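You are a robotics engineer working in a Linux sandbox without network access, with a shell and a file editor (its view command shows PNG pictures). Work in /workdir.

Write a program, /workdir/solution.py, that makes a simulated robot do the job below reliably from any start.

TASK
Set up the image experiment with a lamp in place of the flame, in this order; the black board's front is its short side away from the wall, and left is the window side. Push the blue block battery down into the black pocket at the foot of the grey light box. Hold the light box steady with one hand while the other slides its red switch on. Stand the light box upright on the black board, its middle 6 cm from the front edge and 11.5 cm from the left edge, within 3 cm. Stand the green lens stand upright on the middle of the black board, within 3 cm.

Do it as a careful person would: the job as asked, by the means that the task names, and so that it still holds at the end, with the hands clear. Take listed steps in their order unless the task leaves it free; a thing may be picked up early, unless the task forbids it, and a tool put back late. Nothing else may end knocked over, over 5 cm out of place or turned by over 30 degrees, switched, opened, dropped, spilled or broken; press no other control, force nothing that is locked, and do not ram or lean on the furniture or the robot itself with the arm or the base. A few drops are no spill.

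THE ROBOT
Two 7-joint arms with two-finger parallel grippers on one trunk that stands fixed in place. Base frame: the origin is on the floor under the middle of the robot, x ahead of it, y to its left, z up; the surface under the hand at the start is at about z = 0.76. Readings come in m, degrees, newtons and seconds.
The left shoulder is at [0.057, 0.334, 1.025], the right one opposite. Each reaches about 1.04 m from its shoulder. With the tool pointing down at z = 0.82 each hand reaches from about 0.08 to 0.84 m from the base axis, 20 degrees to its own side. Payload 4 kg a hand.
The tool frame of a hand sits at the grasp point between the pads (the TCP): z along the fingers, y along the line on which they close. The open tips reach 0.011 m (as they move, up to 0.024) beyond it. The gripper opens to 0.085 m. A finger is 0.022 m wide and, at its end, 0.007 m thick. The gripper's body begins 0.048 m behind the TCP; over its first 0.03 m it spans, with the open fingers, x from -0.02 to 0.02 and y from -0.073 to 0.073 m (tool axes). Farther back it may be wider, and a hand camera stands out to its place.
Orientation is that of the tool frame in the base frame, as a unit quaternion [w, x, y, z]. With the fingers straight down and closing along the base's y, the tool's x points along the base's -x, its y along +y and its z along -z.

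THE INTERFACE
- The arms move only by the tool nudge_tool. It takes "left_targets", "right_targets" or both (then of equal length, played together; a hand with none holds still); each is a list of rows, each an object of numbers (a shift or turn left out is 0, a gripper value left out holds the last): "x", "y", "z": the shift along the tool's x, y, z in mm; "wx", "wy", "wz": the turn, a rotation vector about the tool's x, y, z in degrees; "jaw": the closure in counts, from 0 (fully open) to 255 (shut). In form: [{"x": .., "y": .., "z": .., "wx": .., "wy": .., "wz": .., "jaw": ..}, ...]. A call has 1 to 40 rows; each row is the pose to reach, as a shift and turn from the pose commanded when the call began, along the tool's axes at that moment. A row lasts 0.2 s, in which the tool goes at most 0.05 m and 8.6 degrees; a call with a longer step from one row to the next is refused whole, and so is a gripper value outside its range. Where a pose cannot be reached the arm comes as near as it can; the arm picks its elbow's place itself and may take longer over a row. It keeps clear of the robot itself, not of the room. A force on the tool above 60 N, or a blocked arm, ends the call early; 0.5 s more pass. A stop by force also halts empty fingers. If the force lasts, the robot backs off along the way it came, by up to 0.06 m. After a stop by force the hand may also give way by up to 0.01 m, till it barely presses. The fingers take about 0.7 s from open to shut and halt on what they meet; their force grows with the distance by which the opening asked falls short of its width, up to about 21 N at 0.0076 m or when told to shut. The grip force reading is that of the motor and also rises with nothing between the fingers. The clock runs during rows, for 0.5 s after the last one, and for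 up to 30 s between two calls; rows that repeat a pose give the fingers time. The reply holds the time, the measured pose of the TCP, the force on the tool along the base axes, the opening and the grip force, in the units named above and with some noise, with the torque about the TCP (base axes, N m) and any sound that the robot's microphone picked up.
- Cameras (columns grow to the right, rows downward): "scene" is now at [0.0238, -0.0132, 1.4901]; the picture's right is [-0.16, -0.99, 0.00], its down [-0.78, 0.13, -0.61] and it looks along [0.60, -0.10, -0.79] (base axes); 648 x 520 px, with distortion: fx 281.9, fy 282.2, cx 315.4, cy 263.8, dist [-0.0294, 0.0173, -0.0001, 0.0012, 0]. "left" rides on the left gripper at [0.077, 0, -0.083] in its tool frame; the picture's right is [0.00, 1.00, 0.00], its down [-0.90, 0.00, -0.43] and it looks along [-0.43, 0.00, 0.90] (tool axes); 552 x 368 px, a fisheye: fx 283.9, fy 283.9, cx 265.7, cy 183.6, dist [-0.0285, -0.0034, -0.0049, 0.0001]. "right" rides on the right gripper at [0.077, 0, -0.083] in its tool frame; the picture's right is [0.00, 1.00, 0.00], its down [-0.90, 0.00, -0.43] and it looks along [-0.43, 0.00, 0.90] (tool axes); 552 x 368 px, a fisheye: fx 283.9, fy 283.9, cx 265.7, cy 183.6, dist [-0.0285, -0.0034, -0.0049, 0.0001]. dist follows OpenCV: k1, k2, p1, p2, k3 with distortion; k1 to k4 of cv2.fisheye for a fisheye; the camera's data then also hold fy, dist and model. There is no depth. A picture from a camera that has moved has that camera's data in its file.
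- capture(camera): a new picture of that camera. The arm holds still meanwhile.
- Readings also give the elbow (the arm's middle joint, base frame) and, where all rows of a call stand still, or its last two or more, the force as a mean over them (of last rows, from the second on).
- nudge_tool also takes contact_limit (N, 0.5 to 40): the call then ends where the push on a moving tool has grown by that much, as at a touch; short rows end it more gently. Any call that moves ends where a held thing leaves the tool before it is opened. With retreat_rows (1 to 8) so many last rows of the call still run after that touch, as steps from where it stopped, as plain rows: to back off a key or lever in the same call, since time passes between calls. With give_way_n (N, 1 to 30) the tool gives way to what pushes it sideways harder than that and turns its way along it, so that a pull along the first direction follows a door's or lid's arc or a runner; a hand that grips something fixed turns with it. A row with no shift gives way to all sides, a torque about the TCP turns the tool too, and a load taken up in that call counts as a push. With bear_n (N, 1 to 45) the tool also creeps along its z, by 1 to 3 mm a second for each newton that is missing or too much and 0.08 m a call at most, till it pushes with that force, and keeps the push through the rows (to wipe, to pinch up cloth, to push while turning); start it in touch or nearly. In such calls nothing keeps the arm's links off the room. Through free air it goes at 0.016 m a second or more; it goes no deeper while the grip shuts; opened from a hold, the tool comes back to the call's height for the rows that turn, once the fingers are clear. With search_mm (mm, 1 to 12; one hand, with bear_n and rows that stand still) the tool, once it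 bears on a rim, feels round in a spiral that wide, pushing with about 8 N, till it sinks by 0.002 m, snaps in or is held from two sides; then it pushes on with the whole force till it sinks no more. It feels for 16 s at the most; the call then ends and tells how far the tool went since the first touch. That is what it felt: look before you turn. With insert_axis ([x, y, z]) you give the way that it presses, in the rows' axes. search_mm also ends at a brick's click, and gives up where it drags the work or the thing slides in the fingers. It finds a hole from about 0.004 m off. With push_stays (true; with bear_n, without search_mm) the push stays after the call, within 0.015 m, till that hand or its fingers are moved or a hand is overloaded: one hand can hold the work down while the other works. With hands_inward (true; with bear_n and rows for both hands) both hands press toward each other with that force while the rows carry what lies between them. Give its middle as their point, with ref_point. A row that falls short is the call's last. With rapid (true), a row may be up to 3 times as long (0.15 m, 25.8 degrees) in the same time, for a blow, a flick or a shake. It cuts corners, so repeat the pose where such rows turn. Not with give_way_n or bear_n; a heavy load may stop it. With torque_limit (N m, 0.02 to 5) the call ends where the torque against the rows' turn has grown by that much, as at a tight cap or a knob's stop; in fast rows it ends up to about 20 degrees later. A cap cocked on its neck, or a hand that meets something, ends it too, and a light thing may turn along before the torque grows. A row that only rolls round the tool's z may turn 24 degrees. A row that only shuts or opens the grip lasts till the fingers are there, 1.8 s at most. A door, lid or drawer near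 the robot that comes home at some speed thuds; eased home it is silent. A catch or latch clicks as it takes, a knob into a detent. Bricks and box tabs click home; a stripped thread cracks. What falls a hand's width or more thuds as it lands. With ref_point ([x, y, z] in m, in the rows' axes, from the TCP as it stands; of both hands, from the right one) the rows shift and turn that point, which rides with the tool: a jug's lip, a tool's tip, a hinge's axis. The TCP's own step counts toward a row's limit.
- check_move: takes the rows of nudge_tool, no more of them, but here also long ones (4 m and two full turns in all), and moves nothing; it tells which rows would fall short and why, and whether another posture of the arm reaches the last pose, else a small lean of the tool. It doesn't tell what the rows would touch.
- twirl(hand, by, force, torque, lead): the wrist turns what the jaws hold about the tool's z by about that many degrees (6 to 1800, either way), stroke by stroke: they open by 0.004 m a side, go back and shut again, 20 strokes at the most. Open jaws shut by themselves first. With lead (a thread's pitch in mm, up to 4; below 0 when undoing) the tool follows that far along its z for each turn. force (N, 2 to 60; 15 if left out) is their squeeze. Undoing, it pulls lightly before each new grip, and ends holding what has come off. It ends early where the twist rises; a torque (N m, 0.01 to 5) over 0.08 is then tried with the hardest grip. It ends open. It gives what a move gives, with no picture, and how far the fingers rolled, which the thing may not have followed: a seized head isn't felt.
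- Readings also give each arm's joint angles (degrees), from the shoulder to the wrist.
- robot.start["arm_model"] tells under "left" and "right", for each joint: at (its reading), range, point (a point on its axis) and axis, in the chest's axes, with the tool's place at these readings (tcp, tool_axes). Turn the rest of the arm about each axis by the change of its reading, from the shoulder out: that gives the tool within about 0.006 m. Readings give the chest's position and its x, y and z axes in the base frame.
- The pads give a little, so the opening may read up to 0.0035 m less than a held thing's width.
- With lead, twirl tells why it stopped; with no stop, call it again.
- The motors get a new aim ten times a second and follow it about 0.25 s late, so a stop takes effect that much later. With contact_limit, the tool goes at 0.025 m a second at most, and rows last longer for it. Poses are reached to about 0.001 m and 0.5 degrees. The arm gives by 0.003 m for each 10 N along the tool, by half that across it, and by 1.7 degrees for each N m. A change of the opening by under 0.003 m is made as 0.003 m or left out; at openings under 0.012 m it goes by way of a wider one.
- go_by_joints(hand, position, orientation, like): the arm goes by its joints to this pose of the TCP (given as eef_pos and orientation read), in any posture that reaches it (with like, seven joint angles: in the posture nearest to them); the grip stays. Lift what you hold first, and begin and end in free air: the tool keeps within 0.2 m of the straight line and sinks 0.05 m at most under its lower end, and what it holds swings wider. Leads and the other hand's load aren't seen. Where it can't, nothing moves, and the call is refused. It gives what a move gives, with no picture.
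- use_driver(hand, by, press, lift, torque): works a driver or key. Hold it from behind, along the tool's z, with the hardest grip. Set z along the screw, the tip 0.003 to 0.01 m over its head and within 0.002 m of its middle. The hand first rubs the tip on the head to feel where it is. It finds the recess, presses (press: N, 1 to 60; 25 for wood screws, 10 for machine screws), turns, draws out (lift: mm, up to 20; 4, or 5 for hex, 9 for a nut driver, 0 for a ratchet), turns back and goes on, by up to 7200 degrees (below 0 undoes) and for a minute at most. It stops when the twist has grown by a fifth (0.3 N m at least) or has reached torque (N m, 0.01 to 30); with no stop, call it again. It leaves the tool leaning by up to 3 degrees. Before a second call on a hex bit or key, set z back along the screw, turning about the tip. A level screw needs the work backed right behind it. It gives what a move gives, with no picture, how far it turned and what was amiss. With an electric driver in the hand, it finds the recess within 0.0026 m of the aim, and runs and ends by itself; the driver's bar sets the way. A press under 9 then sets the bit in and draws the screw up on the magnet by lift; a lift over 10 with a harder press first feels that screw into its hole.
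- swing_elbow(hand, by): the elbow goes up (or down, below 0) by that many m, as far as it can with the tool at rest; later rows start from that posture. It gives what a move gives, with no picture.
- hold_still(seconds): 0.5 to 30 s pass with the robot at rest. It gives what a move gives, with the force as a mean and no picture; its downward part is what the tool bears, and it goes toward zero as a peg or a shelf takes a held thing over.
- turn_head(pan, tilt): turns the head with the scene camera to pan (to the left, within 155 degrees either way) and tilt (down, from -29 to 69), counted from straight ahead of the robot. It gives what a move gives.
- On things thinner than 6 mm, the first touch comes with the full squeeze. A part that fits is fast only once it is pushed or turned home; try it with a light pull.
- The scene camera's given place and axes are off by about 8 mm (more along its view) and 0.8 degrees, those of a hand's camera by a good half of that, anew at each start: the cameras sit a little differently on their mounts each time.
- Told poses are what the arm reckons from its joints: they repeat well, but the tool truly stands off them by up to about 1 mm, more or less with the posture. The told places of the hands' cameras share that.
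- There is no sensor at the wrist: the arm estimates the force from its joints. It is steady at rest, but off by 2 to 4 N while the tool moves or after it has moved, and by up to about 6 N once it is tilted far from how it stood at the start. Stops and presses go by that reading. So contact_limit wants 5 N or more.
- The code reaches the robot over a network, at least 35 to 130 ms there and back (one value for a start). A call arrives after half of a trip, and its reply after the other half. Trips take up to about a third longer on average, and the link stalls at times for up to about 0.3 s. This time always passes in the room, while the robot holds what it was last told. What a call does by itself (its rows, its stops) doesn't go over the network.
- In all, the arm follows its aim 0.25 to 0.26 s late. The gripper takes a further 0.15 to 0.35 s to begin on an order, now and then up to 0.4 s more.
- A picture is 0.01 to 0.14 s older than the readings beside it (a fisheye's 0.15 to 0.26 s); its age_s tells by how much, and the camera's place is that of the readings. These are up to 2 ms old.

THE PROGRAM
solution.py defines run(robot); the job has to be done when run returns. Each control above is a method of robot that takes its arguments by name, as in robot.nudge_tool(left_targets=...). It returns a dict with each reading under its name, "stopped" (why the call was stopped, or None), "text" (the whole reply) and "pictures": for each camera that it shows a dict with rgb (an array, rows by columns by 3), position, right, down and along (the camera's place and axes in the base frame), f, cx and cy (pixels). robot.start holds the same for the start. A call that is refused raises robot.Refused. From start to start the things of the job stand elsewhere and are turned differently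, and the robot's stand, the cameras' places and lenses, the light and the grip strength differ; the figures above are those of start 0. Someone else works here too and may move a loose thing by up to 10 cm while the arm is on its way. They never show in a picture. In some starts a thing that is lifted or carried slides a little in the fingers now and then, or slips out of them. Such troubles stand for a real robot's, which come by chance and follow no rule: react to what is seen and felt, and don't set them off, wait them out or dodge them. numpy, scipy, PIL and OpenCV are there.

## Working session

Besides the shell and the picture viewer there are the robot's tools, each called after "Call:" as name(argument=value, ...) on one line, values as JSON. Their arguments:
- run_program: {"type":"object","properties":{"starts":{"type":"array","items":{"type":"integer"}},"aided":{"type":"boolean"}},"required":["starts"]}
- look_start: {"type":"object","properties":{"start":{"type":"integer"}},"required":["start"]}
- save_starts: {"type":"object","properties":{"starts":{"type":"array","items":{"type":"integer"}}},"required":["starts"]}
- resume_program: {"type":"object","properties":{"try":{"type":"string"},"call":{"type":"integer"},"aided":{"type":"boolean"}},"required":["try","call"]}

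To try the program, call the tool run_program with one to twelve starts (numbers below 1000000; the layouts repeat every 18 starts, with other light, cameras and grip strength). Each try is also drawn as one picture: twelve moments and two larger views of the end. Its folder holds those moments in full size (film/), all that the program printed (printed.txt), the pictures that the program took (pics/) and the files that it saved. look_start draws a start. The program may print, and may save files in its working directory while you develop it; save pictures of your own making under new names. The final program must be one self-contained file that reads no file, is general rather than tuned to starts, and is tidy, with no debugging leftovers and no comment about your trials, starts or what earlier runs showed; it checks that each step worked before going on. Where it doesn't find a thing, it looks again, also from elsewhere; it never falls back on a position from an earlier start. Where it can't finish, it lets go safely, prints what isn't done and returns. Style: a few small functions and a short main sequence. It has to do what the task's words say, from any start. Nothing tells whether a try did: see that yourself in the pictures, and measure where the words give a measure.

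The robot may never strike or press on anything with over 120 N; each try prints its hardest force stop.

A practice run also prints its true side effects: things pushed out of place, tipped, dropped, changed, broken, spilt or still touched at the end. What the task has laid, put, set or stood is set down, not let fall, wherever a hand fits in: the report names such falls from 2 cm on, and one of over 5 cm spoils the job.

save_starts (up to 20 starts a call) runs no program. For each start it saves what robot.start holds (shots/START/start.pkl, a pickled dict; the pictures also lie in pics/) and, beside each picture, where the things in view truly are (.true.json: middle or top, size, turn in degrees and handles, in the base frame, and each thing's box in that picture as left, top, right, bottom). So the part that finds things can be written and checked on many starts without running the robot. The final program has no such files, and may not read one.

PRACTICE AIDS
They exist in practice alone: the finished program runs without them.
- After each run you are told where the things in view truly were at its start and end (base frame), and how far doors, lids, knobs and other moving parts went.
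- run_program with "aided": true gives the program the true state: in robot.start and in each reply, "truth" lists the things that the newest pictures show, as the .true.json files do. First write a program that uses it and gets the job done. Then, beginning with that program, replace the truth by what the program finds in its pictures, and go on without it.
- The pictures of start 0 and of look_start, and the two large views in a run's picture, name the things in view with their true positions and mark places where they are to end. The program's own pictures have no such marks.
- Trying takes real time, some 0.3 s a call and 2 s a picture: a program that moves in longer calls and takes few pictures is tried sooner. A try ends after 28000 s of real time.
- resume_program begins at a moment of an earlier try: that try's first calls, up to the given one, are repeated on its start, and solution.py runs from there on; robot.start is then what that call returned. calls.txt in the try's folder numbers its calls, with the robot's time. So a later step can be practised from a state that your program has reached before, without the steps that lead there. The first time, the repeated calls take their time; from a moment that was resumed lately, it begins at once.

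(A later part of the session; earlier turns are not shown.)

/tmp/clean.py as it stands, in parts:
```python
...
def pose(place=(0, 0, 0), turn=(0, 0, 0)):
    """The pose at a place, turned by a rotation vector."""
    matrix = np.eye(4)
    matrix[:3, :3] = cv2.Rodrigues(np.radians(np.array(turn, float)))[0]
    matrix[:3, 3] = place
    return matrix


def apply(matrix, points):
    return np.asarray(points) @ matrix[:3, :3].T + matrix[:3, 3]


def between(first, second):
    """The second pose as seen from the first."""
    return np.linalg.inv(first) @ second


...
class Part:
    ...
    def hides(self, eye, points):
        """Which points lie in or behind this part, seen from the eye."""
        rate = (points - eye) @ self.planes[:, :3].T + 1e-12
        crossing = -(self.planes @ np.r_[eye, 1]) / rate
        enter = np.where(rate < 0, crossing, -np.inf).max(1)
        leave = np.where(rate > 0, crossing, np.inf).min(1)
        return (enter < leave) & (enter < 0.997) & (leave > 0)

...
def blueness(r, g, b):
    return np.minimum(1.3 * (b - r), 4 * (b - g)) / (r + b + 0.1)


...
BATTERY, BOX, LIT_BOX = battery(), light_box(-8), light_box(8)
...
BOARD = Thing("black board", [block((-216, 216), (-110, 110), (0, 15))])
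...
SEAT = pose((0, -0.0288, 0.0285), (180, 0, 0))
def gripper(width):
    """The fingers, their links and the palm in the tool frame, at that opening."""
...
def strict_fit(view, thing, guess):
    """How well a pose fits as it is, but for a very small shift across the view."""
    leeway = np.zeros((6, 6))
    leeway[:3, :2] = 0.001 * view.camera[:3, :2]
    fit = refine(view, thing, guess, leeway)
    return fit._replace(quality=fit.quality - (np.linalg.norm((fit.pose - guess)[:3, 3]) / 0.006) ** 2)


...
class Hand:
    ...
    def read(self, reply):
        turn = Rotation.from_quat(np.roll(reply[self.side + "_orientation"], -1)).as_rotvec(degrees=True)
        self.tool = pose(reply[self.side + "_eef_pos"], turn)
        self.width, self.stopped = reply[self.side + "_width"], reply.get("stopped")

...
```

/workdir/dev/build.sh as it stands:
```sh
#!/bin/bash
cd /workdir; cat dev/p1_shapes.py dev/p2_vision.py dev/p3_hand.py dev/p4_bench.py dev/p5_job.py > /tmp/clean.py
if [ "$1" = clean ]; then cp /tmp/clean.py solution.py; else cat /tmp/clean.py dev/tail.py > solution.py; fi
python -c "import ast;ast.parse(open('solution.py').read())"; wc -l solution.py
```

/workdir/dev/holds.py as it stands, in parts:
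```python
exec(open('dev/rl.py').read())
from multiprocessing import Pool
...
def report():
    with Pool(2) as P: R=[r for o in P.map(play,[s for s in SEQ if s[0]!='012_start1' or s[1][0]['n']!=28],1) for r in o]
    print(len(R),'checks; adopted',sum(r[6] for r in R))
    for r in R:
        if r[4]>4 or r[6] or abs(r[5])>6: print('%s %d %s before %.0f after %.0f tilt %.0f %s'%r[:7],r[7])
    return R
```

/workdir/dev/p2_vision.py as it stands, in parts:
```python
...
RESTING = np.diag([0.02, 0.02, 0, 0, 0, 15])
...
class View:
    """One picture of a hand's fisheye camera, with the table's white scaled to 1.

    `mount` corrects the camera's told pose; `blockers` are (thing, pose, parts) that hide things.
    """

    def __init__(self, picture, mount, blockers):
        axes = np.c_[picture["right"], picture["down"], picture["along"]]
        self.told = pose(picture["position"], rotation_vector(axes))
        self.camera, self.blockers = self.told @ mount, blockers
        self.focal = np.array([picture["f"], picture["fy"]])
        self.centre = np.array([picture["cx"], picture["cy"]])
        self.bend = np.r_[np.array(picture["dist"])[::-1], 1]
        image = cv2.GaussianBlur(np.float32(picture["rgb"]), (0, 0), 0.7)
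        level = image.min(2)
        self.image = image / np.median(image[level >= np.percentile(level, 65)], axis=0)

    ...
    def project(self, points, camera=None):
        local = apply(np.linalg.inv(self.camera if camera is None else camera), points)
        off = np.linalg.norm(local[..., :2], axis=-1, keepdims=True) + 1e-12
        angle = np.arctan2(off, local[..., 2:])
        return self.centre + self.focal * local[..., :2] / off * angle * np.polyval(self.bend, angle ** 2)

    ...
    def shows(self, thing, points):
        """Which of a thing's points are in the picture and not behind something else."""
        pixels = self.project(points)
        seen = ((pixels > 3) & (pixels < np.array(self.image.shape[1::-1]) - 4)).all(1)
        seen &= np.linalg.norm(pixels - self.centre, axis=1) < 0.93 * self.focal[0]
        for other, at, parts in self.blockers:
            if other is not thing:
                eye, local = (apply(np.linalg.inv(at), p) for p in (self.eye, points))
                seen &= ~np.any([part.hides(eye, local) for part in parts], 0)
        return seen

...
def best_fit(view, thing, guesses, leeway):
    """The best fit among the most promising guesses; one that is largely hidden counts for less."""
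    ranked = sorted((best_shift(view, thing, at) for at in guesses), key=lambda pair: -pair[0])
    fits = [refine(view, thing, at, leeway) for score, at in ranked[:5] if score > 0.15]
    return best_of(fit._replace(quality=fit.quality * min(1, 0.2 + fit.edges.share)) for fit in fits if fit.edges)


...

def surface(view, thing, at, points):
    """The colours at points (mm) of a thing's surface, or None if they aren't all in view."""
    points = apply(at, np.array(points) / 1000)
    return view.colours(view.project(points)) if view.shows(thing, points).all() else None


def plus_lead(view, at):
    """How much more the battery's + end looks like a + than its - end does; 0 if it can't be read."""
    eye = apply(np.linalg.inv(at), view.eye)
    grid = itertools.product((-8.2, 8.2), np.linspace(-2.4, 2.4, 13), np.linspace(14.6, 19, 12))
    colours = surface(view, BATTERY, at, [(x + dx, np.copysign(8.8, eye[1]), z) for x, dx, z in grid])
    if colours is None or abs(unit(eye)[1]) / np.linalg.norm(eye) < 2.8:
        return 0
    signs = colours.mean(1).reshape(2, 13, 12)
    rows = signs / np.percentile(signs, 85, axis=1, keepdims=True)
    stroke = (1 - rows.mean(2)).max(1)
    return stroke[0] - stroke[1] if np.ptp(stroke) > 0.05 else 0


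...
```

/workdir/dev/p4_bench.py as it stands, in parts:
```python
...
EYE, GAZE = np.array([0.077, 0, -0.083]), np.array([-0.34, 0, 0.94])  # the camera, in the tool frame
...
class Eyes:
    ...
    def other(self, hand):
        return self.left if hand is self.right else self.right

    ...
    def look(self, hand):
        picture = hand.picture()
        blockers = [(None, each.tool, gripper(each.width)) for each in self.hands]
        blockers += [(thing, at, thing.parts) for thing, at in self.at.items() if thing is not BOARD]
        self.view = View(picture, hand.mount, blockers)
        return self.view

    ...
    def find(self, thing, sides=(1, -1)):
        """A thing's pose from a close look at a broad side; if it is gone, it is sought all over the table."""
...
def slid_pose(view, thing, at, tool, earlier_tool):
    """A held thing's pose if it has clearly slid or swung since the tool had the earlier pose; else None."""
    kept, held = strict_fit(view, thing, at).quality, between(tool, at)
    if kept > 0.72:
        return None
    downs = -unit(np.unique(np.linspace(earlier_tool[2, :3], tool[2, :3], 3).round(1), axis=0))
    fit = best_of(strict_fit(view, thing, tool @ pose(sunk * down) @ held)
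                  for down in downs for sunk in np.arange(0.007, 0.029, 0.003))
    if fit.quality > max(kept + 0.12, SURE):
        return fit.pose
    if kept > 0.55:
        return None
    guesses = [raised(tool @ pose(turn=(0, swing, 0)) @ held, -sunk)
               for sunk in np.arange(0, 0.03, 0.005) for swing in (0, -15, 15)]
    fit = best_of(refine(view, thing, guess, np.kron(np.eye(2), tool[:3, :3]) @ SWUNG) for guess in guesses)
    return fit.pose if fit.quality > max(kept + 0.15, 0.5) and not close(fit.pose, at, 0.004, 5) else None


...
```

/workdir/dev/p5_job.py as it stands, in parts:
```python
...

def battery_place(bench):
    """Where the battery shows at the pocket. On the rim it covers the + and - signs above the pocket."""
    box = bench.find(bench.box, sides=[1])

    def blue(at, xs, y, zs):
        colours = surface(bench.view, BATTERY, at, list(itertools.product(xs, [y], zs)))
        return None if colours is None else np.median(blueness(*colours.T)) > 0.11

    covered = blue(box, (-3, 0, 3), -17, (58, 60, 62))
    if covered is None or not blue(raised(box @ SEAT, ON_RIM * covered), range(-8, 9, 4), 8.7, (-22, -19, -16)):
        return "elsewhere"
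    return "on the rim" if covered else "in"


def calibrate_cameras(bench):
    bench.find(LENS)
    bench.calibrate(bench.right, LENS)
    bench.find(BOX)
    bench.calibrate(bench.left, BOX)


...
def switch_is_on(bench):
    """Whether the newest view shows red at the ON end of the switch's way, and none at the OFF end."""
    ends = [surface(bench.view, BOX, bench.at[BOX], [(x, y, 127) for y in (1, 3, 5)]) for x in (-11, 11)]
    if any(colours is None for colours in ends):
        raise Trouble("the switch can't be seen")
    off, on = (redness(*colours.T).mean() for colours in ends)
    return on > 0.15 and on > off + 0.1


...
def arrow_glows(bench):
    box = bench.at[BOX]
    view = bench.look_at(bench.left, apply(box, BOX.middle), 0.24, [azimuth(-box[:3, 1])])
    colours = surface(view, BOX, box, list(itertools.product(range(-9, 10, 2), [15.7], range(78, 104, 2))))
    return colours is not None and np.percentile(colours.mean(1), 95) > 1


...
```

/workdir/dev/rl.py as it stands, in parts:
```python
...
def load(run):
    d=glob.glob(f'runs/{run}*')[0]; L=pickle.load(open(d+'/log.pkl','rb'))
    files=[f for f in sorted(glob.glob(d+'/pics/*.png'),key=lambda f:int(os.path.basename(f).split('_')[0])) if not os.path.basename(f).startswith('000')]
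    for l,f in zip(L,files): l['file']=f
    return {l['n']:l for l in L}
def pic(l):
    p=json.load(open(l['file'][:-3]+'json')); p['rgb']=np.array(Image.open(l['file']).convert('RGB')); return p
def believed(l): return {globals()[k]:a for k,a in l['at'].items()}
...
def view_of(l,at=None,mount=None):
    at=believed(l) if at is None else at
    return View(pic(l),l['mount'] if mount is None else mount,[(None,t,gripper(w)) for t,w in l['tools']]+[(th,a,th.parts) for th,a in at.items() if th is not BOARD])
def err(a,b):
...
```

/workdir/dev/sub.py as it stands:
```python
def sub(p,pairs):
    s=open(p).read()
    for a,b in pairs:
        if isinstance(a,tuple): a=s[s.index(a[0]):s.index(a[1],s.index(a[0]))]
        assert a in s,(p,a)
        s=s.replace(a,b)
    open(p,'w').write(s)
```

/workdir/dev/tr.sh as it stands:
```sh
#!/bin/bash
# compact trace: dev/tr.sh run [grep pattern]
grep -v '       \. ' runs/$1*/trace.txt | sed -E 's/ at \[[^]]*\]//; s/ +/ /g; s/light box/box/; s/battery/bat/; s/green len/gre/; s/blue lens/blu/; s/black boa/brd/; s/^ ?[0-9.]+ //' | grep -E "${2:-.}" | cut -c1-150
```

View /tmp/a.png

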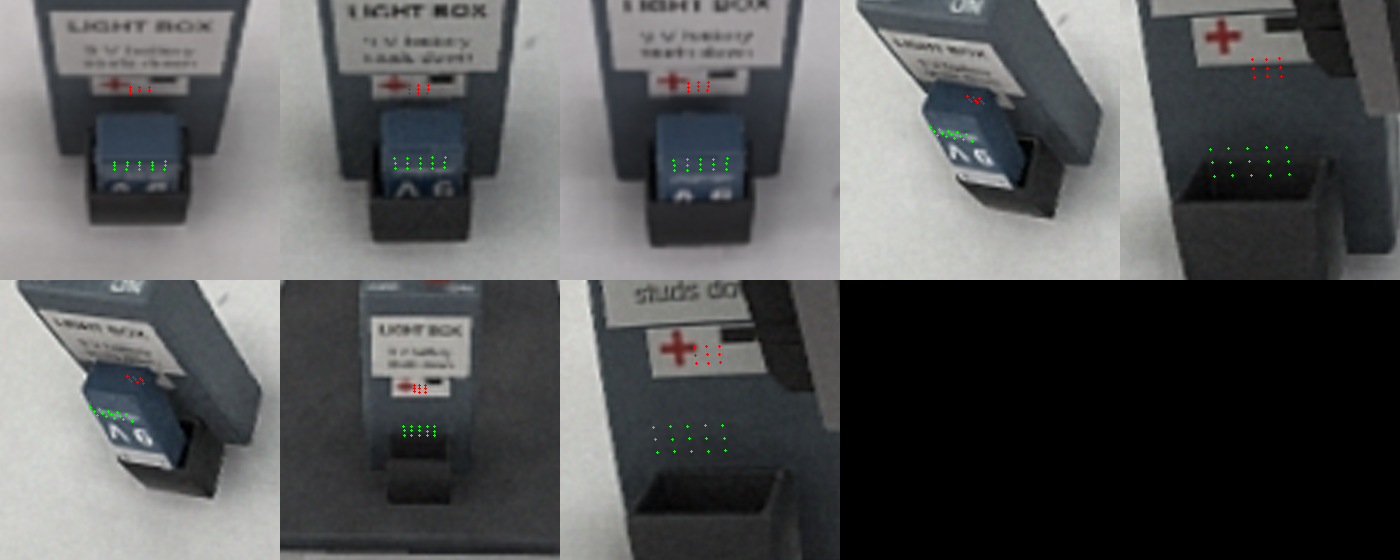

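```bash
cd /workdir; cat > /tmp/e.py <<'EOF'
exec(open('dev/sub.py').read())
sub('dev/p5_job.py',[
(('def battery_place','def calibrate_cameras'),'''def battery_place(bench):
    """Where the battery shows: it fills the pocket's black mouth, and from the rim it covers the signs above."""
    box = bench.find(bench.box, sides=[1])
    signs, mouth = (surface(bench.view, BATTERY, box, *grid) for grid in (
        [(-3, 0, 3), [-17], (58, 60, 62)], [range(-10, 11, 5), range(-32, -19, 3), [29]]))
    if signs is None or mouth is None or between(box, bench.view.camera)[1, 3] > -0.08:
        return "elsewhere"
    if np.median(blueness(*signs.T)) > 0.11:
        return "on the rim"
    return "in" if np.percentile(blueness(*mouth.T), 75) > 0.11 else "elsewhere"


'''),
('bench.at[BOX], [(x, y, 127) for y in (1, 3, 5)])','bench.at[BOX], [x], (1, 3, 5), [127])'),
('list(itertools.product(range(-9, 10, 2), [15.7], range(78, 104, 2))))','range(-9, 10, 2), [15.7], range(78, 104, 2))'),
])
sub('dev/p2_vision.py',[
(('def surface(','def plus_lead'),'''def surface(view, thing, at, xs, ys, zs):
    """The colours at a grid of points (mm) in a thing's frame, or None if they aren't all in view."""
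    points = apply(at, np.array(list(itertools.product(xs, ys, zs))) / 1000)
    return view.colours(view.project(points)) if view.shows(thing, points).all() else None


'''),
(('    grid = itertools.product((-8.2','    if colours is None or abs'),'''    xs = np.add.outer((-8.2, 8.2), np.linspace(-2.4, 2.4, 13)).ravel()
    colours = surface(view, BATTERY, at, xs, [np.copysign(8.8, eye[1])], np.linspace(14.6, 19, 12))
'''),
('''    `mount` corrects the camera's told pose; `blockers` are (thing, pose, parts) that hide things.''',
 '''    `mount` corrects the camera's told pose. The `grippers`, as (pose, parts), and the `things`,
    with their poses as they become known, hide what is behind them.'''),
('def __init__(self, picture, mount, blockers):','def __init__(self, picture, mount, grippers, things):'),
('self.camera, self.blockers = self.told @ mount, blockers','self.camera, self.grippers, self.things = self.told @ mount, grippers, things'),
(('        for other, at, parts in self.blockers','        return seen'),'''        others = [(at, other.parts) for other, at in self.things.items() if other not in (thing, BOARD)]
        for at, parts in self.grippers + others:
            eye, local = (apply(np.linalg.inv(at), p) for p in (self.eye, points))
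            seen &= ~np.any([part.hides(eye, local) for part in parts], 0)
'''),
])
sub('dev/p4_bench.py',[
(('        blockers = [(None','        return self.view'),'''        self.view = View(picture, hand.mount, [(each.tool, gripper(each.width)) for each in self.hands], self.at)
'''),])
sub('dev/rl.py',[("[(None,t,gripper(w)) for t,w in l['tools']]+[(th,a,th.parts) for th,a in at.items() if th is not BOARD])","[(t,gripper(w)) for t,w in l['tools']],at)")])
EOF
python /tmp/e.py && dev/build.sh; cat > /tmp/t3.py <<'EOF'
exec(open('dev/rl.py').read())
from multiprocessing import Pool
cv2.setNumThreads(1)
def one(d):
    run=os.path.basename(d); L=load(run); last=None; out=[]
    for x in open(d+'/trace.txt'):
        if ' pic ' in x: last=int(x.split('pic ')[1].split()[0])
        if 'CHECK battery_' in x:
            l=L[last]; B=believed(l); th=LIT_BOX if LIT_BOX in B else BOX
            if not l['truth'] or 'file' not in l or np.linalg.norm(np.array(pic(l)['position'])-apply(l['tools'][1][0],EYE))>0.02: continue
            v=view_of(l,B); f=best_fit(v,th,[B[th]],RESTING); B[th]=box=f.pose if f.pose is not None else B[th]
            T={t['name']:t for t in l['truth']}
            tb=apply(np.linalg.inv(box@SEAT),T['block battery']['centre'])*1000 if 'block battery' in T else np.full(3,99.)
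            signs, mouth = (surface(v, BATTERY, box, *grid) for grid in ([(-3, 0, 3), [-17], (58, 60, 62)], [range(-10, 11, 5), range(-32, -19, 3), [29]]))
            bad=signs is None or mouth is None or between(box, v.camera)[1, 3] > -0.08
            a,b=(np.nan,np.nan) if bad else (np.median(blueness(*signs.T)),np.percentile(blueness(*mouth.T), 75))
            out.append(('IN' if np.abs(tb).max()<8 else 'RIM' if np.abs(tb).max()<25 else '-',a,b,run,last))
    return out
with Pool(2) as P: R=[r for o in P.map(one,sorted(glob.glob('runs/01[2-9]*')),1) for r in o]
for k in ('-','IN','RIM'):
    A=np.array([r[1:3] for r in R if r[0]==k]); print(k,len(A),'nan',np.isnan(A).sum(0),'min',np.nanmin(A,0).round(2),'max',np.nanmax(A,0).round(2))
EOF
python /tmp/t3.py
```

```text
1230 solution.py
- 50 nan [7 7] min [-0.03  0.01] max [0.01 0.07]
IN 32 nan [0 0] min [-0.02  0.22] max [0.02 0.34]
RIM 2 nan [0 0] min [0.29 0.24] max [0.3  0.26]
```

```bash
cd /workdir; sed -i 's/blueness(\*signs.T)) > 0.11/blueness(*signs.T)) > 0.14/; s/, 75) > 0.11/, 75) > 0.14/' dev/p5_job.py; dev/build.sh; awk 'length>120{print FILENAME": "FNR": "length}' dev/p[1-5]_*.py; python -m pyflakes /tmp/clean.py 2>&1 | head
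```

```text
1230 solution.py
dev/p4_bench.py: 222: 124
python3.13: No module named pyflakes
```

Call:
run_program(starts=[7,8,11,25,26,29,22,18], aided=true)

```text
start 7: the program ran to its end; ended at 726 s after 381 calls; force stops 0; side effects: none; picture: runs/018_start7/film.png
truly, at the start (base frame, m): block battery middle [0.251, -0.012, 0.784], turned 71.0 degrees; light box middle [0.491, 0.134, 0.818], turned 138.0 degrees; light box switch middle [0.486, 0.117, 0.882], slid to 0.0 (shut 0.0, open 0.016); base board middle [0.763, -0.094, 0.768], turned -92.0 degrees; medium-focus convex lens stand middle [0.52, -0.32, 0.82], turned 126.0 degrees; candle middle [0.63, 0.34, 0.804], turned -70.0 degrees
truly, at the end (base frame, m): block battery middle [0.588, -0.095, 0.804], turned -92.0 degrees; light box battery well top [0.588, -0.095, 0.78], turned -92.0 degrees; light box middle [0.603, -0.095, 0.833], turned -92.0 degrees; light box switch middle [0.619, -0.104, 0.897], slid to 0.016 (shut 0.0, open 0.016); base board middle [0.763, -0.094, 0.768], turned -92.0 degrees; medium-focus convex lens stand middle [0.764, -0.094, 0.835], turned 90.0 degrees; lighter trigger middle [0.488, 0.516, 0.77], slid to -0.0 (shut 0.0, open 0.008); gas lighter middle [0.493, 0.501, 0.77], turned -90.0 degrees; candle snuffer middle [0.579, 0.514, 0.774], turned -86.0 degrees; candle middle [0.63, 0.34, 0.804], turned -70.0 degrees; concave lens stand middle [0.67, -0.3, 0.82], turned -90.0 degrees
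truly, parts that move: light box switch slides from 0 (shut) to 16 (open) mm: 0 at the start, 0 to 16 on the way, 16 at the end; lighter trigger slides from 0 (shut) to 8 (open) mm: -0 at the start, -0 to -0 on the way, -0 at the end; lens slit turns from 55 (shut) to 0 (open) degrees: 55 at the start, 55 to 55 on the way, 55 at the end
Taking it up again: the battery isn't as it was last seen.
Taking it up again: the green lens stand slipped out.

start 8: the program ran to its end; ended at 752 s after 387 calls; force stops 0; side effects: none; picture: runs/018_start8/film.png
truly, at the start (base frame, m): block battery middle [0.461, -0.014, 0.784], turned 148.0 degrees; light box battery well top [0.563, 0.162, 0.764], turned 24.0 degrees; light box middle [0.557, 0.176, 0.818], turned 24.0 degrees; light box switch middle [0.543, 0.188, 0.882], slid to 0.0 (shut 0.0, open 0.016); base board middle [0.813, -0.044, 0.768], turned -92.0 degrees; medium-focus convex lens stand middle [0.576, -0.24, 0.82], turned 95.0 degrees
truly, at the end (base frame, m): block battery middle [0.633, -0.045, 0.804], turned -91.0 degrees; light box battery well top [0.634, -0.045, 0.78], turned -91.0 degrees; light box middle [0.649, -0.045, 0.833], turned -91.0 degrees; light box switch middle [0.665, -0.053, 0.897], slid to 0.016 (shut 0.0, open 0.016); base board middle [0.813, -0.044, 0.768], turned -92.0 degrees; medium-focus convex lens stand middle [0.813, -0.044, 0.835], turned 89.0 degrees; lighter trigger middle [0.538, 0.566, 0.77], slid to -0.0 (shut 0.0, open 0.008); gas lighter middle [0.543, 0.551, 0.77], turned -90.0 degrees; candle middle [0.68, 0.39, 0.804], turned -70.0 degrees
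truly, parts that move: light box switch slides from 0 (shut) to 16 (open) mm: 0 at the start, 0 to 16 on the way, 16 at the end; lighter trigger slides from 0 (shut) to 8 (open) mm: -0 at the start, -0 to -0 on the way, -0 at the end; lens slit turns from 55 (shut) to 0 (open) degrees: 55 at the start, 55 to 55 on the way, 55 at the end
Taking it up again: the battery isn't as it was last seen.

start 11: the program ran to its end; ended at 935 s after 508 calls; force stops 0; side effects: none; picture: runs/018_start11/film.png
truly, at the start (base frame, m): block battery middle [0.527, 0.086, 0.784], turned 24.0 degrees; light box battery well top [0.578, 0.139, 0.764], turned -87.0 degrees; light box middle [0.593, 0.14, 0.818], turned -87.0 degrees; light box switch middle [0.609, 0.149, 0.882], slid to 0.0 (shut 0.0, open 0.016); base board middle [0.799, -0.029, 0.768], turned 87.0 degrees; medium-focus convex lens stand middle [0.604, -0.229, 0.82], turned -65.0 degrees
truly, at the end (base frame, m): block battery middle [0.621, -0.024, 0.804], turned -93.0 degrees; light box battery well top [0.621, -0.023, 0.78], turned -93.0 degrees; light box middle [0.636, -0.024, 0.833], turned -93.0 degrees; light box switch middle [0.651, -0.033, 0.897], slid to 0.016 (shut 0.0, open 0.016); base board middle [0.799, -0.029, 0.768], turned 87.0 degrees; medium-focus convex lens stand middle [0.798, -0.028, 0.835], turned -93.0 degrees; lighter trigger middle [0.588, 0.566, 0.77], slid to -0.0 (shut 0.0, open 0.008); gas lighter middle [0.593, 0.551, 0.77], turned -90.0 degrees
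truly, parts that move: light box switch slides from 0 (shut) to 16 (open) mm: 0 at the start, 0 to 16 on the way, 16 at the end; lighter trigger slides from 0 (shut) to 8 (open) mm: -0 at the start, -0 to -0 on the way, -0 at the end; lens slit turns from 55 (shut) to 0 (open) degrees: 55 at the start, 55 to 55 on the way, 55 at the end
Taking it up again: the battery isn't as it was last seen.
Taking it up again: the right hand didn't arrive (stopped in row 7 (right hand): the held thing left the tool; the commanded pose is now the measured one).

start 25: the program ran to its end; ended at 765 s after 405 calls; force stops 0; side effects: none; picture: runs/018_start25/film.png
truly, at the start (base frame, m): block battery middle [0.251, -0.012, 0.784], turned 71.0 degrees; light box middle [0.491, 0.134, 0.818], turned 138.0 degrees; light box switch middle [0.486, 0.117, 0.882], slid to 0.0 (shut 0.0, open 0.016); base board middle [0.763, -0.094, 0.768], turned -92.0 degrees; medium-focus convex lens stand middle [0.52, -0.32, 0.82], turned 126.0 degrees; candle middle [0.63, 0.34, 0.804], turned -70.0 degrees
truly, at the end (base frame, m): block battery middle [0.583, -0.093, 0.804], turned -91.0 degrees; light box battery well top [0.584, -0.094, 0.78], turned -91.0 degrees; light box middle [0.599, -0.095, 0.833], turned -91.0 degrees; light box switch middle [0.615, -0.103, 0.897], slid to 0.016 (shut 0.0, open 0.016); base board middle [0.763, -0.094, 0.768], turned -92.0 degrees; medium-focus convex lens stand middle [0.763, -0.095, 0.835], turned 88.0 degrees; lighter trigger middle [0.488, 0.516, 0.77], slid to -0.0 (shut 0.0, open 0.008); gas lighter middle [0.493, 0.501, 0.77], turned -90.0 degrees; candle snuffer middle [0.579, 0.514, 0.774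], turned -86.0 degrees; candle middle [0.63, 0.34, 0.804], turned -70.0 degrees; concave lens stand middle [0.67, -0.3, 0.82], turned -90.0 degrees
truly, parts that move: light box switch slides from 0 (shut) to 16 (open) mm: 0 at the start, 0 to 16 on the way, 16 at the end; lighter trigger slides from 0 (shut) to 8 (open) mm: -0 at the start, -0 to -0 on the way, -0 at the end; lens slit turns from 55 (shut) to 0 (open) degrees: 55 at the start, 55 to 55 on the way, 55 at the end
Taking it up again: the battery isn't as it was last seen.
Taking it up again: the battery isn't as it was last seen.

start 26: the program ran to its end; ended at 831 s after 469 calls; force stops 0; side effects: none; picture: runs/018_start26/film.png
truly, at the start (base frame, m): block battery middle [0.461, -0.014, 0.784], turned 148.0 degrees; light box battery well top [0.563, 0.162, 0.764], turned 24.0 degrees; light box middle [0.557, 0.176, 0.818], turned 24.0 degrees; light box switch middle [0.543, 0.188, 0.882], slid to 0.0 (shut 0.0, open 0.016); base board middle [0.813, -0.044, 0.768], turned -92.0 degrees; medium-focus convex lens stand middle [0.576, -0.24, 0.82], turned 95.0 degrees
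truly, at the end (base frame, m): block battery middle [0.635, -0.044, 0.804], turned -92.0 degrees; light box battery well top [0.635, -0.044, 0.78], turned -92.0 degrees; light box middle [0.65, -0.045, 0.833], turned -92.0 degrees; light box switch middle [0.666, -0.053, 0.897], slid to 0.016 (shut 0.0, open 0.016); base board middle [0.813, -0.044, 0.768], turned -92.0 degrees; medium-focus convex lens stand middle [0.815, -0.045, 0.835], turned 89.0 degrees; lighter trigger middle [0.538, 0.566, 0.77], slid to -0.0 (shut 0.0, open 0.008); gas lighter middle [0.543, 0.551, 0.77], turned -90.0 degrees; candle middle [0.68, 0.39, 0.804], turned -70.0 degrees
truly, parts that move: light box switch slides from 0 (shut) to 16 (open) mm: 0 at the start, 0 to 16 on the way, 16 at the end; lighter trigger slides from 0 (shut) to 8 (open) mm: -0 at the start, -0 to -0 on the way, -0 at the end; lens slit turns from 55 (shut) to 0 (open) degrees: 55 at the start, 55 to 55 on the way, 55 at the end
Taking it up again: the battery isn't seen in the pocket.

start 29: the program ran to its end; ended at 1164 s after 614 calls; force stops 0; side effects: none; picture: runs/018_start29/film.png
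truly, at the start (base frame, m): block battery middle [0.527, 0.086, 0.784], turned 24.0 degrees; light box battery well top [0.578, 0.139, 0.764], turned -87.0 degrees; light box middle [0.593, 0.14, 0.818], turned -87.0 degrees; light box switch middle [0.609, 0.149, 0.882], slid to 0.0 (shut 0.0, open 0.016); base board middle [0.799, -0.029, 0.768], turned 87.0 degrees; medium-focus convex lens stand middle [0.604, -0.229, 0.82], turned -65.0 degrees
truly, at the end (base frame, m): block battery middle [0.621, -0.023, 0.804], turned -94.0 degrees; light box battery well top [0.621, -0.024, 0.78], turned -94.0 degrees; light box middle [0.636, -0.025, 0.833], turned -94.0 degrees; light box switch middle [0.652, -0.034, 0.897], slid to 0.016 (shut 0.0, open 0.016); base board middle [0.799, -0.029, 0.768], turned 87.0 degrees; medium-focus convex lens stand middle [0.799, -0.028, 0.835], turned -93.0 degrees; lighter trigger middle [0.588, 0.566, 0.77], slid to -0.0 (shut 0.0, open 0.008); gas lighter middle [0.593, 0.551, 0.77], turned -90.0 degrees
truly, parts that move: light box switch slides from 0 (shut) to 16 (open) mm: 0 at the start, 0 to 16 on the way, 16 at the end; lighter trigger slides from 0 (shut) to 8 (open) mm: -0 at the start, -0 to -0 on the way, -0 at the end; lens slit turns from 55 (shut) to 0 (open) degrees: 55 at the start, 55 to 55 on the way, 55 at the end
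Taking it up again: the battery slipped out.
Taking it up again: the battery slipped out.
Taking it up again: the battery doesn't enter the pocket.

start 22: the program ran to its end; ended at 723 s after 360 calls; force stops 0; side effects: none; picture: runs/018_start22/film.png
truly, at the start (base frame, m): block battery middle [0.285, -0.01, 0.784], turned 37.0 degrees; light box battery well top [0.522, 0.097, 0.764], turned -115.0 degrees; light box middle [0.535, 0.091, 0.818], turned -115.0 degrees; light box switch middle [0.553, 0.091, 0.882], slid to 0.0 (shut 0.0, open 0.016); base board middle [0.813, -0.044, 0.768], turned -92.0 degrees; medium-focus convex lens stand middle [0.541, -0.27, 0.82], turned -25.0 degrees
truly, at the end (base frame, m): block battery middle [0.636, -0.041, 0.804], turned -91.0 degrees; light box battery well top [0.635, -0.043, 0.78], turned -91.0 degrees; light box middle [0.65, -0.043, 0.833], turned -91.0 degrees; light box switch middle [0.666, -0.051, 0.897], slid to 0.016 (shut 0.0, open 0.016); base board middle [0.813, -0.044, 0.768], turned -92.0 degrees; medium-focus convex lens stand middle [0.813, -0.045, 0.835], turned -91.0 degrees; lighter trigger middle [0.538, 0.566, 0.77], slid to -0.0 (shut 0.0, open 0.008); gas lighter middle [0.543, 0.551, 0.77], turned -90.0 degrees; candle middle [0.68, 0.39, 0.804], turned -70.0 degrees
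truly, parts that move: light box switch slides from 0 (shut) to 16 (open) mm: 0 at the start, 0 to 16 on the way, 16 at the end; lighter trigger slides from 0 (shut) to 8 (open) mm: -0 at the start, -0 to -0 on the way, -0 at the end; lens slit turns from 55 (shut) to 0 (open) degrees: 55 at the start, 55 to 55 on the way, 55 at the end

start 18: the program ran to its end; ended at 678 s after 353 calls; force stops 0; side effects: none; picture: runs/018_start18/film.png
truly, at the start (base frame, m): block battery middle [0.405, -0.011, 0.784], turned -63.0 degrees; light box battery well top [0.456, 0.191, 0.764], turned -120.0 degrees; light box middle [0.469, 0.183, 0.818], turned -120.0 degrees; light box switch middle [0.487, 0.182, 0.882], slid to 0.0 (shut 0.0, open 0.016); base board middle [0.742, -0.001, 0.768], turned 92.0 degrees; medium-focus convex lens stand middle [0.492, -0.167, 0.82], turned 137.0 degrees
truly, at the end (base frame, m): block battery middle [0.564, -0.009, 0.804], turned -89.0 degrees; light box battery well top [0.564, -0.01, 0.78], turned -89.0 degrees; light box middle [0.579, -0.01, 0.833], turned -89.0 degrees; light box switch middle [0.596, -0.017, 0.897], slid to 0.0159 (shut 0.0, open 0.016); base board middle [0.742, -0.001, 0.768], turned 92.0 degrees; medium-focus convex lens stand middle [0.744, 0.0, 0.835], turned 92.0 degrees; lighter trigger middle [0.488, 0.616, 0.77], slid to -0.0 (shut 0.0, open 0.008); candle middle [0.63, 0.44, 0.804], turned -70.0 degrees; gas lighter middle [0.493, 0.601, 0.77], turned -90.0 degrees
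truly, parts that move: light box switch slides from 0 (shut) to 16 (open) mm: 0 at the start, 0 to 16 on the way, 15.9 at the end; lighter trigger slides from 0 (shut) to 8 (open) mm: -0 at the start, -0 to -0 on the way, -0 at the end; lens slit turns from 55 (shut) to 0 (open) degrees: 55 at the start, 55 to 55 on the way, 55 at the end
Taking it up again: the battery isn't as it was last seen.
```

```bash
cd /workdir; ins(){ awk -v k=$2 '/CHECK fetch_battery/{n++; if(n==k){print prev2; print prev}} / hold | track /{prev2=prev; prev=$0} n==k{ if($0~/CHECK battery_place/){print; exit} print}' runs/$1/trace.txt | grep -E "stopped|hold|track|CHECK|TROUBLE|spot" | sed -E 's/\[[ 0-9-]+\] ?(stopped)?.{0,40}(force|held)?.*$/ \1/; s/ +/ /g' | cut -c1-110; }; dev/tr.sh 018_start26 "TROUBLE|CHECK|PLAN|hold" | head -40; sed -n '/CHECK fetch_battery/,/CHECK battery_place/p' runs/018_start26/trace.txt | head -45 | sed -E 's/\[[ 0-9-]{20,}\] ?//; s/ +/ /g' | cut -c1-110
```

```text
#73 CHECK bat_place elsewhere
#80 PLAN bat right w26 [ 461 -14 790 -122 0] [360 -30 790 0 0]
#93 hold [-2 0 6] pic 25 q0.83 bat yaw 148 tilt 0 ERR [-1 -1 1] y-0 t0
#96 hold [-2 0 6] pic 26 q0.78 bat yaw -142 tilt 0 ERR [ 1 -1 0] y1 t0
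#99 hold [-2 0 6] pic 27 q0.75 bat yaw -90 tilt 0 ERR [1 0 0] y0 t0
#107 PLAN bat right w26 [377 -30 804 0 -55] [339 -30 788 0 35]
#120 hold [-5 0 28] pic 31 q0.84 bat yaw -91 tilt 0 ERR [1 1 0] y0 t0
#123 hold [-5 0 28] pic 32 q0.89 bat yaw -90 tilt 72 ERR [-1 1 1] y0 t-0
#126 hold [-5 0 28] pic 33 q0.88 bat yaw -90 tilt 90 ERR [-1 0 0] y-0 t0
#138 PLAN box left w60 [552 187 854 293 0] [420 130 854 180 0]
#152 hold [ 0 0 94] pic 38 q0.67 box yaw 24 tilt 0 ERR [0 0 0] y-0 t0
#155 hold [ 0 0 94] pic 39 q0.65 box yaw -52 tilt 0 ERR [ 0 0 -1] y0 t0
#158 hold [ 10 0 110] pic 40 q0.91 box yaw -89 tilt 0 ERR [-2 0 1] y0 t0
#161 hold [ 10 0 110] pic 41 q0.93 box yaw -89 tilt 0 ERR [-2 0 1] y0 t0
#182 hold [ 4 0 33] pic 45 q0.98 bat yaw -90 tilt 90 ERR [1 0 0] y1 t0
#185 hold [ 4 0 33] pic 46 q0.99 bat yaw -90 tilt 162 ERR [0 0 0] y0 t-0
#188 hold [ 4 0 33] pic 47 q0.99 bat yaw -90 tilt 180 ERR [0 0 0] y-0 t1
#194 hold [ 4 0 33] pic 49 q0.99 bat yaw -90 tilt 180 ERR [-1 0 0] y-0 t1
#194 CHECK fetch_bat None
#204 CHECK push_into_pocket None
#207 CHECK bat_place on the rim
#213 CHECK bat_place on the rim
#228 hold [ 3 0 33] pic 55 q0.99 bat yaw -91 tilt 180 ERR [-2 0 1] y-1 t10
#231 hold [ 3 0 33] pic 56 q0.99 bat yaw -90 tilt 180 ERR [-2 0 0] y-1 t10
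#243 PLAN bat right w26 [343 70 789 1 25] [343 -30 789 0 25]
#256 hold [-6 0 25] pic 61 q0.88 bat yaw -90 tilt 90 ERR [-1 0 1] y-0 t-0
#259 hold [-6 0 25] pic 62 q0.86 bat yaw -90 tilt 90 ERR [-1 0 0] y-0 t-0
#262 hold [-6 0 25] pic 63 q0.87 bat yaw -90 tilt 90 ERR [-1 0 0] y0 t0
#286 hold [ 3 0 33] pic 68 q0.96 bat yaw -90 tilt 90 ERR [1 0 1] y0 t0
#289 hold [ 3 0 33] pic 69 q0.99 bat yaw -90 tilt 162 ERR [0 1 0] y0 t0
#292 hold [ 3 0 33] pic 70 q0.98 bat yaw -90 tilt 180 ERR [-1 0 -1] y-0 t-0
#298 hold [ 3 0 33] pic 72 q0.99 bat yaw -90 tilt 180 ERR [-1 0 0] y1 t-0
#298 CHECK fetch_bat None
#304 CHECK push_into_pocket None
#307 CHECK bat_place in
#313 CHECK switch_is_on False
#341 CHECK switch_is_on True
#346 CHECK arrow_glows True
#356 PLAN box right w60 [ 420 129 854 -180 -10] [ 662 -44 869 -182 -10]
#369 hold [-17 0 93] pic 86 q0.77 box yaw -91 tilt 0 ERR [-1 0 0] y-1 t0
358.6 #194 CHECK fetch_battery None
359.5 #195 . nu r [320.7 69.5 858.4] h-0 p35 w26.4 [2.4, 2.7, -1.5] 
363.3 #196 . nu r [376.2 129.5 858. ] h-0 p35 w26.4 [1.7, 3.4, -1.0] 
366.2 #197 . nu r [374.7 130.2 841.1] h-0 p35 w26.4 [1.2, 4.3, 1.4] stopped in row 12 (right hand): the force 
367.4 #198 . nu r [376.1 129.7 857.9] h-0 p35 w26.4 [2.6, 2.8, -1.4] 
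368.1 #199 . nu r [373.8 129.6 858.8] h0 p35 w26.4 [1.8, 2.7, -1.1] 
371.6 #200 . nu r [374. 130. 835.1] h-1 p35 w26.4 [2.1, 1.6, 1.4] stopped in row 15 (right hand): the force on
373.5 #201 . nu r [374. 130.3 835. ] h-1 p35 w26.4 [1.5, 0.9, 1.7] stopped in row 7 (right hand): the force on
374.9 #202 . nu r [373.9 130.1 834.9] h-0 p35 w26.4 [1.8, 1.9, 0.9] stopped in row 4 (right hand): the force o
376.2 #203 . nu r [373.9 128.9 834.8] h-0 p35 w51.2 [2.0, 2.2, -0.1] 
378.0 #204 . nu r [373.7 130.2 990.7] h-0 p35 w51.2 [1.1, 2.6, -1.6] 
378.0 #204 CHECK push_into_pocket None
379.7 #205 . go r [336.7 129.6 990.3] h-0 p20 w51.2 [1.2, 1.2, -1.1] 
380.8 #207 spot pic 50 q0.87 light box at [408 129 818] yaw -90 tilt 0 ERR [-1 0 0] y-0 t0
380.8 #207 CHECK battery_place on the rim
483.8 #298 CHECK fetch_battery None
484.6 #299 . nu r [320.2 69.3 857.3] h-0 p35 w26.4 [1.6, 1.2, -0.5] 
488.5 #300 . nu r [375.6 130.1 857.3] h-1 p35 w26.4 [1.2, 1.8, -0.3] 
492.0 #301 . nu r [374.9 130. 829.4] h-1 p35 w26.4 [1.1, 2.7, -0.5] 
494.6 #302 . nu r [375.6 130.7 817.2] h-1 p35 w26.4 [-0.8, -0.8, 12.7] 
496.6 #303 . nu r [375.2 130.6 817.3] h-1 p35 w51.2 [1.4, 2.2, -0.2] 
498.3 #304 . nu r [376.1 130. 982.9] h-1 p35 w51.2 [1.3, 1.5, -0.4] 
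498.3 #304 CHECK push_into_pocket None
500.1 #305 . go r [337.2 129.9 990.4] h0 p20 w51.2 [0.6, 1.7, 0.7] 
501.1 #307 spot pic 73 q0.87 light box at [407 129 818] yaw -90 tilt 0 ERR [-2 0 0] y-0 t0
501.1 #307 CHECK battery_place in
```

```bash
cd /workdir; dev/tr.sh 018_start29 "TROUBLE|CHECK|PLAN|hold|track" | sed -n '1,75p'
```

```text
#81 CHECK bat_place elsewhere
#88 PLAN bat left w17 [526 86 790 24 0] [360 -30 790 90 0]
#94 track pic 26 q0.72 bat yaw -157 tilt 0 ERR [0 2 0] y-1 t0
#98 track pic 27 q0.84 bat yaw -157 tilt 0 ERR [1 2 0] y-1 t0
#102 hold [-1 0 6] pic 28 q0.73 bat yaw -157 tilt 0 ERR [2 1 0] y0 t0
#105 hold [-2 1 9] pic 29 q0.50 bat yaw -123 tilt 6 ERR [-7 -8 13] y1 t6
#108 hold [4 1 3] pic 30 q0.69 bat yaw -105 tilt 11 ERR [ -6 -16 18] y2 t11
#111 hold [4 1 3] pic 31 q0.61 bat yaw -88 tilt 11 ERR [ -1 -18 19] y2 t11
#120 PLAN bat right w26 [381 -15 804 0 -55] [339 -30 788 0 35]
#125 track pic 33 q0.88 bat yaw -92 tilt 0 ERR [0 1 0] y-1 t0
#129 track pic 34 q0.95 bat yaw -91 tilt 0 ERR [0 1 0] y-0 t0
#133 hold [-18 0 37] pic 35 q0.97 bat yaw -92 tilt 0 ERR [-1 1 -4] y-1 t0
#136 hold [-18 0 37] pic 36 q0.96 bat yaw -91 tilt 72 ERR [ 2 1 -1] y0 t0
#139 hold [-18 0 37] pic 37 q0.96 bat yaw -90 tilt 90 ERR [3 1 0] y0 t0
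#147 PLAN bat right w26 [347 -31 787 -1 0] [ 368 -30 787 -180 0]
#152 track pic 39 q0.93 bat yaw 89 tilt 90 ERR [-2 0 0] y0 t0
#156 track pic 40 q0.87 bat yaw 89 tilt 90 ERR [-1 1 0] y0 t0
#160 hold [-7 0 18] pic 41 q0.83 bat yaw 89 tilt 90 ERR [0 0 1] y-0 t0
#163 hold [-7 0 18] pic 42 q0.84 bat yaw 10 tilt 90 ERR [-2 0 0] y-0 t-0
#166 TROUBLE in check_hold the bat slipped out q0.00
#174 CHECK bat_place elsewhere
#178 PLAN bat right w26 [ 347 -32 787 -144 0] [ 367 -30 787 -180 0]
#183 track pic 47 q0.93 bat yaw -53 tilt 90 ERR [-2 0 0] y1 t0
#187 track pic 48 q0.87 bat yaw -54 tilt 90 ERR [-3 0 0] y0 t0
#191 hold [-8 0 18] pic 49 q0.83 bat yaw -53 tilt 89 ERR [-1 0 0] y-0 t-1
#194 TROUBLE in check_hold the bat slipped out q0.00
#203 CHECK bat_place elsewhere
#207 PLAN bat right w26 [ 358 -31 788 -166 -10] [ 364 -30 788 -180 -10]
#212 track pic 54 q0.96 bat yaw -76 tilt 90 ERR [-2 1 0] y0 t0
#216 track pic 55 q0.87 bat yaw -76 tilt 90 ERR [-3 0 0] y0 t0
#220 hold [-7 0 19] pic 56 q0.90 bat yaw -75 tilt 90 ERR [-2 0 1] y-0 t-0
#223 hold [-7 0 19] pic 57 q0.85 bat yaw -90 tilt 90 ERR [-3 0 0] y0 t0
#231 PLAN bat right w26 [390 -29 787 0 -50] [342 -30 812 0 40]
#236 track pic 59 q0.91 bat yaw -90 tilt 90 ERR [0 1 0] y0 t0
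#240 track pic 60 q0.90 bat yaw -90 tilt 90 ERR [0 1 0] y0 t0
#244 hold [ 5 0 33] pic 61 q0.97 bat yaw -90 tilt 90 ERR [0 0 0] y0 t-0
#247 hold [ 5 0 33] pic 62 q0.88 bat yaw -90 tilt 18 ERR [-3 1 2] y0 t2
#250 hold [ 5 0 33] pic 63 q0.96 bat yaw -90 tilt 0 ERR [-2 1 1] y-0 t-2
#258 PLAN bat right w26 [380 -30 804 1 -55] [339 -30 788 0 35]
#263 track pic 65 q0.89 bat yaw -90 tilt 0 ERR [0 1 0] y0 t0
#267 track pic 66 q0.96 bat yaw -90 tilt 0 ERR [0 1 0] y0 t0
#271 hold [-6 0 28] pic 67 q0.84 bat yaw -90 tilt 0 ERR [0 1 0] y0 t0
#274 hold [-6 0 28] pic 68 q0.93 bat yaw -90 tilt 72 ERR [-1 1 0] y-0 t-0
#277 hold [-6 0 28] pic 69 q0.92 bat yaw -90 tilt 90 ERR [0 1 1] y1 t-0
#288 PLAN box left w60 [604 142 854 183 0] [420 130 854 180 0]
#294 track pic 72 q0.84 box yaw -87 tilt 0 ERR [-1 2 0] y-0 t0
#298 track pic 73 q0.58 box yaw -87 tilt 0 ERR [-1 2 0] y0 t0
#302 hold [ 0 0 94] pic 74 q0.69 box yaw -87 tilt 0 ERR [ 0 -1 0] y-0 t0
#305 hold [ 0 0 94] pic 75 q0.73 box yaw -87 tilt 0 ERR [-1 -1 0] y-0 t0
#308 hold [ 0 0 94] pic 76 q0.71 box yaw -87 tilt 0 ERR [-1 0 0] y-0 t0
#311 hold [ 0 0 94] pic 77 q0.86 box yaw -90 tilt 0 ERR [-1 0 -1] y-0 t-1
#314 hold [ 0 0 94] pic 78 q0.86 box yaw -90 tilt 0 ERR [-1 -1 0] y0 t0
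#327 track pic 80 q0.85 bat yaw -90 tilt 90 ERR [0 0 0] y-0 t-0
#331 track pic 81 q0.88 bat yaw -90 tilt 90 ERR [-1 0 0] y0 t-0
#335 hold [ 3 0 33] pic 82 q0.98 bat yaw -90 tilt 90 ERR [-1 0 2] y-0 t-2
#338 hold [ 3 0 33] pic 83 q0.94 bat yaw -89 tilt 162 ERR [-3 0 4] y1 t-5
#341 hold [ 3 0 33] pic 84 q0.97 bat yaw -89 tilt 180 ERR [-4 1 1] y-0 t5
#345 track pic 85 q0.69 box yaw -90 tilt 0 ERR [-3 1 0] y0 t0
#347 hold [ 3 0 33] pic 86 q0.95 bat yaw -89 tilt 180 ERR [-4 0 3] y-0 t5
#347 CHECK fetch_bat None
#403 hold [ 3 0 33] pic 87 q0.93 bat yaw -89 tilt 180 ERR [-4 0 4] y1 t3
#406 hold [ 5 1 38] pic 88 q0.99 bat yaw -90 tilt 180 ERR [-2 0 0] y0 t4
#410 TROUBLE in push_into_pocket the bat doesn't enter the pocket q0.00
#419 CHECK bat_place elsewhere
#432 track pic 94 q0.95 bat yaw -89 tilt 180 ERR [-4 0 0] y1 t-0
#436 track pic 95 q0.99 bat yaw -89 tilt 180 ERR [-3 0 0] y1 t-0
#440 hold [ 3 0 33] pic 96 q0.99 bat yaw -89 tilt 180 ERR [-2 0 0] y1 t-0
#443 hold [ 3 0 33] pic 97 q0.98 bat yaw -89 tilt 180 ERR [-3 1 0] y1 t-0
#447 track pic 98 q0.72 box yaw -90 tilt 0 ERR [-2 2 0] y0 t0
#449 hold [ 3 0 33] pic 99 q0.99 bat yaw -89 tilt 180 ERR [-3 0 0] y1 t-0
#449 CHECK fetch_bat None
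#455 CHECK push_into_pocket None
#458 CHECK bat_place in
#464 CHECK switch_is_on False
#470 track pic 103 q0.76 box yaw -91 tilt 0 ERR [0 4 0] y0 t0
```

```bash
cd /workdir; for r in 018_start25 017_start12; do dev/tr.sh $r | grep -B4 -A0 "TROUBLE" | cut -c1-110; done; cat > /tmp/t.py <<'EOF'
exec(open('dev/holds.py').read())
SEQ=[s for s in SEQ if not s[0].startswith(('015','016'))]
def estimate(view,thing,tool,grasp,passed):
    at=tool@np.linalg.inv(grasp)
    slid=slid_pose(view,thing,at,tool,passed[0])
    return (grasp if slid is None else between(slid,tool)),'kept %.2f'%strict_fit(view,thing,at).quality+('' if slid is None else ' new %.2f'%strict_fit(view,thing,slid).quality)
SEQ=[s for s in SEQ if s[0]>='017']
R=report()
EOF
sed -i 's/max(kept + 0.15, 0.5)/max(kept + 0.15, 0.72)/' dev/p4_bench.py; dev/build.sh; python /tmp/t.py
```

```text
#63 spot pic 17 q0.89 bat yaw -109 tilt 0 ERR [-1 -1 0] y0 t0
#63 PLAN bat right w26 [ 250 -13 790 -199 0] [ 360 -30 790 -180 0]
#68 track pic 18 q0.88 bat yaw -109 tilt 0 ERR [-1 0 0] y-0 t0
#72 plus -0.23
#72 TROUBLE in track the bat isn't as it was last seen q0.83
--
#162 hold [-1 0 94] pic 41 q0.76 box yaw -90 tilt 0 ERR [1 0 0] y0 t0
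#169 spot pic 42 q0.81 box yaw -90 tilt 0 ERR [-1 -1 0] y0 t0
#174 plus 0.12
#174 track pic 43 q0.74 bat yaw -90 tilt 90 ERR [ 0 -1 0] y-0 t0
#178 TROUBLE in track the bat isn't as it was last seen q0.00
#80 spot pic 22 q0.87 bat yaw -106 tilt 0 ERR [-1 -1 0] y-0 t0
#80 PLAN bat right w26 [483 82 790 -16 0] [360 -30 790 0 0]
#85 track pic 23 q0.89 bat yaw -106 tilt 0 ERR [-1 -1 0] y-0 t0
#89 plus -0.19
#89 TROUBLE in track the bat isn't as it was last seen q0.86
--
#185 hold [ 0 0 94] pic 47 q0.69 box yaw -90 tilt 0 ERR [0 3 1] y-0 t0
#193 spot pic 48 q0.85 box yaw -89 tilt 0 ERR [-2 -2 0] y1 t0
#198 plus 0.16
#198 track pic 49 q0.82 bat yaw -90 tilt 90 ERR [ 0 -2 0] y-0 t0
#202 TROUBLE in track the bat isn't as it was last seen q0.00
1230 solution.py
401 checks; adopted 20
17_start14 24 bat before 14 after 4 tilt -1 True kept 0.12 new 0.91
17_start14 62 lig before 4 after 1 tilt 1 True kept 0.45 new 0.96
17_start14 63 lig before 8 after 1 tilt 1 True kept 0.21 new 0.93
18_start11 27 bat before 1 after 2 tilt 7 True kept 0.55 new 0.78
18_start11 28 bat before 2 after 2 tilt 7 False kept 0.68
18_start11 29 bat before 3 after 3 tilt 7 False kept 0.66
18_start11 30 bat before 2 after 2 tilt 7 False kept 0.61
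18_start11 112 gre before 16 after 4 tilt 0 True kept 0.44 new 0.91
18_start11 113 gre before 4 after 4 tilt -1 False kept 0.90
18_start18 37 lig before 16 after 1 tilt 0 True kept 0.20 new 0.85
18_start18 61 lig before 18 after 1 tilt 0 True kept -0.10 new 0.86
18_start26 40 lig before 21 after 2 tilt 0 True kept 0.10 new 0.91
18_start26 55 bat before 3 after 3 tilt 10 False kept 0.99
18_start26 56 bat before 3 after 3 tilt 10 False kept 0.98
18_start29 29 bat before 20 after 20 tilt 0 False kept 0.24
18_start29 30 bat before 19 after 12 tilt 12 True kept 0.15 new 0.73
18_start29 31 bat before 13 after 13 tilt 11 False kept 0.66
18_start29 35 bat before 12 after 5 tilt 0 True kept 0.33 new 0.97
18_start29 83 bat before 4 after 4 tilt -5 False kept 0.86
18_start29 84 bat before 5 after 5 tilt 5 False kept 0.89
18_start29 86 bat before 5 after 5 tilt 5 False kept 0.87
18_start29 87 bat before 5 after 7 tilt 3 True kept 0.41 new 0.66
18_start29 88 bat before 7 after 7 tilt 4 False kept 0.71
18_start29 113 lig before 12 after 3 tilt 0 True kept 0.35 new 0.81
18_start29 114 lig before 17 after 3 tilt 0 True kept 0.21 new 0.75
18_start7 26 bat before 18 after 3 tilt 0 True kept 0.09 new 0.86
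18_start7 86 gre before 6 after 2 tilt 1 True kept 0.49 new 0.84
18_start7 87 gre before 6 after 2 tilt 0 True kept 0.54 new 0.82
18_start8 31 bat before 17 after 1 tilt 0 True kept 0.13 new 0.88
18_start8 44 lig before 16 after 1 tilt 0 True kept 0.26 new 0.82
18_start8 68 lig before 16 after 3 tilt 0 True kept 0.30 new 0.87
18_start8 84 gre before 4 after 4 tilt -1 True kept 0.37 new 0.91
18_start8 85 gre before 4 after 4 tilt -1 False kept 0.94
```

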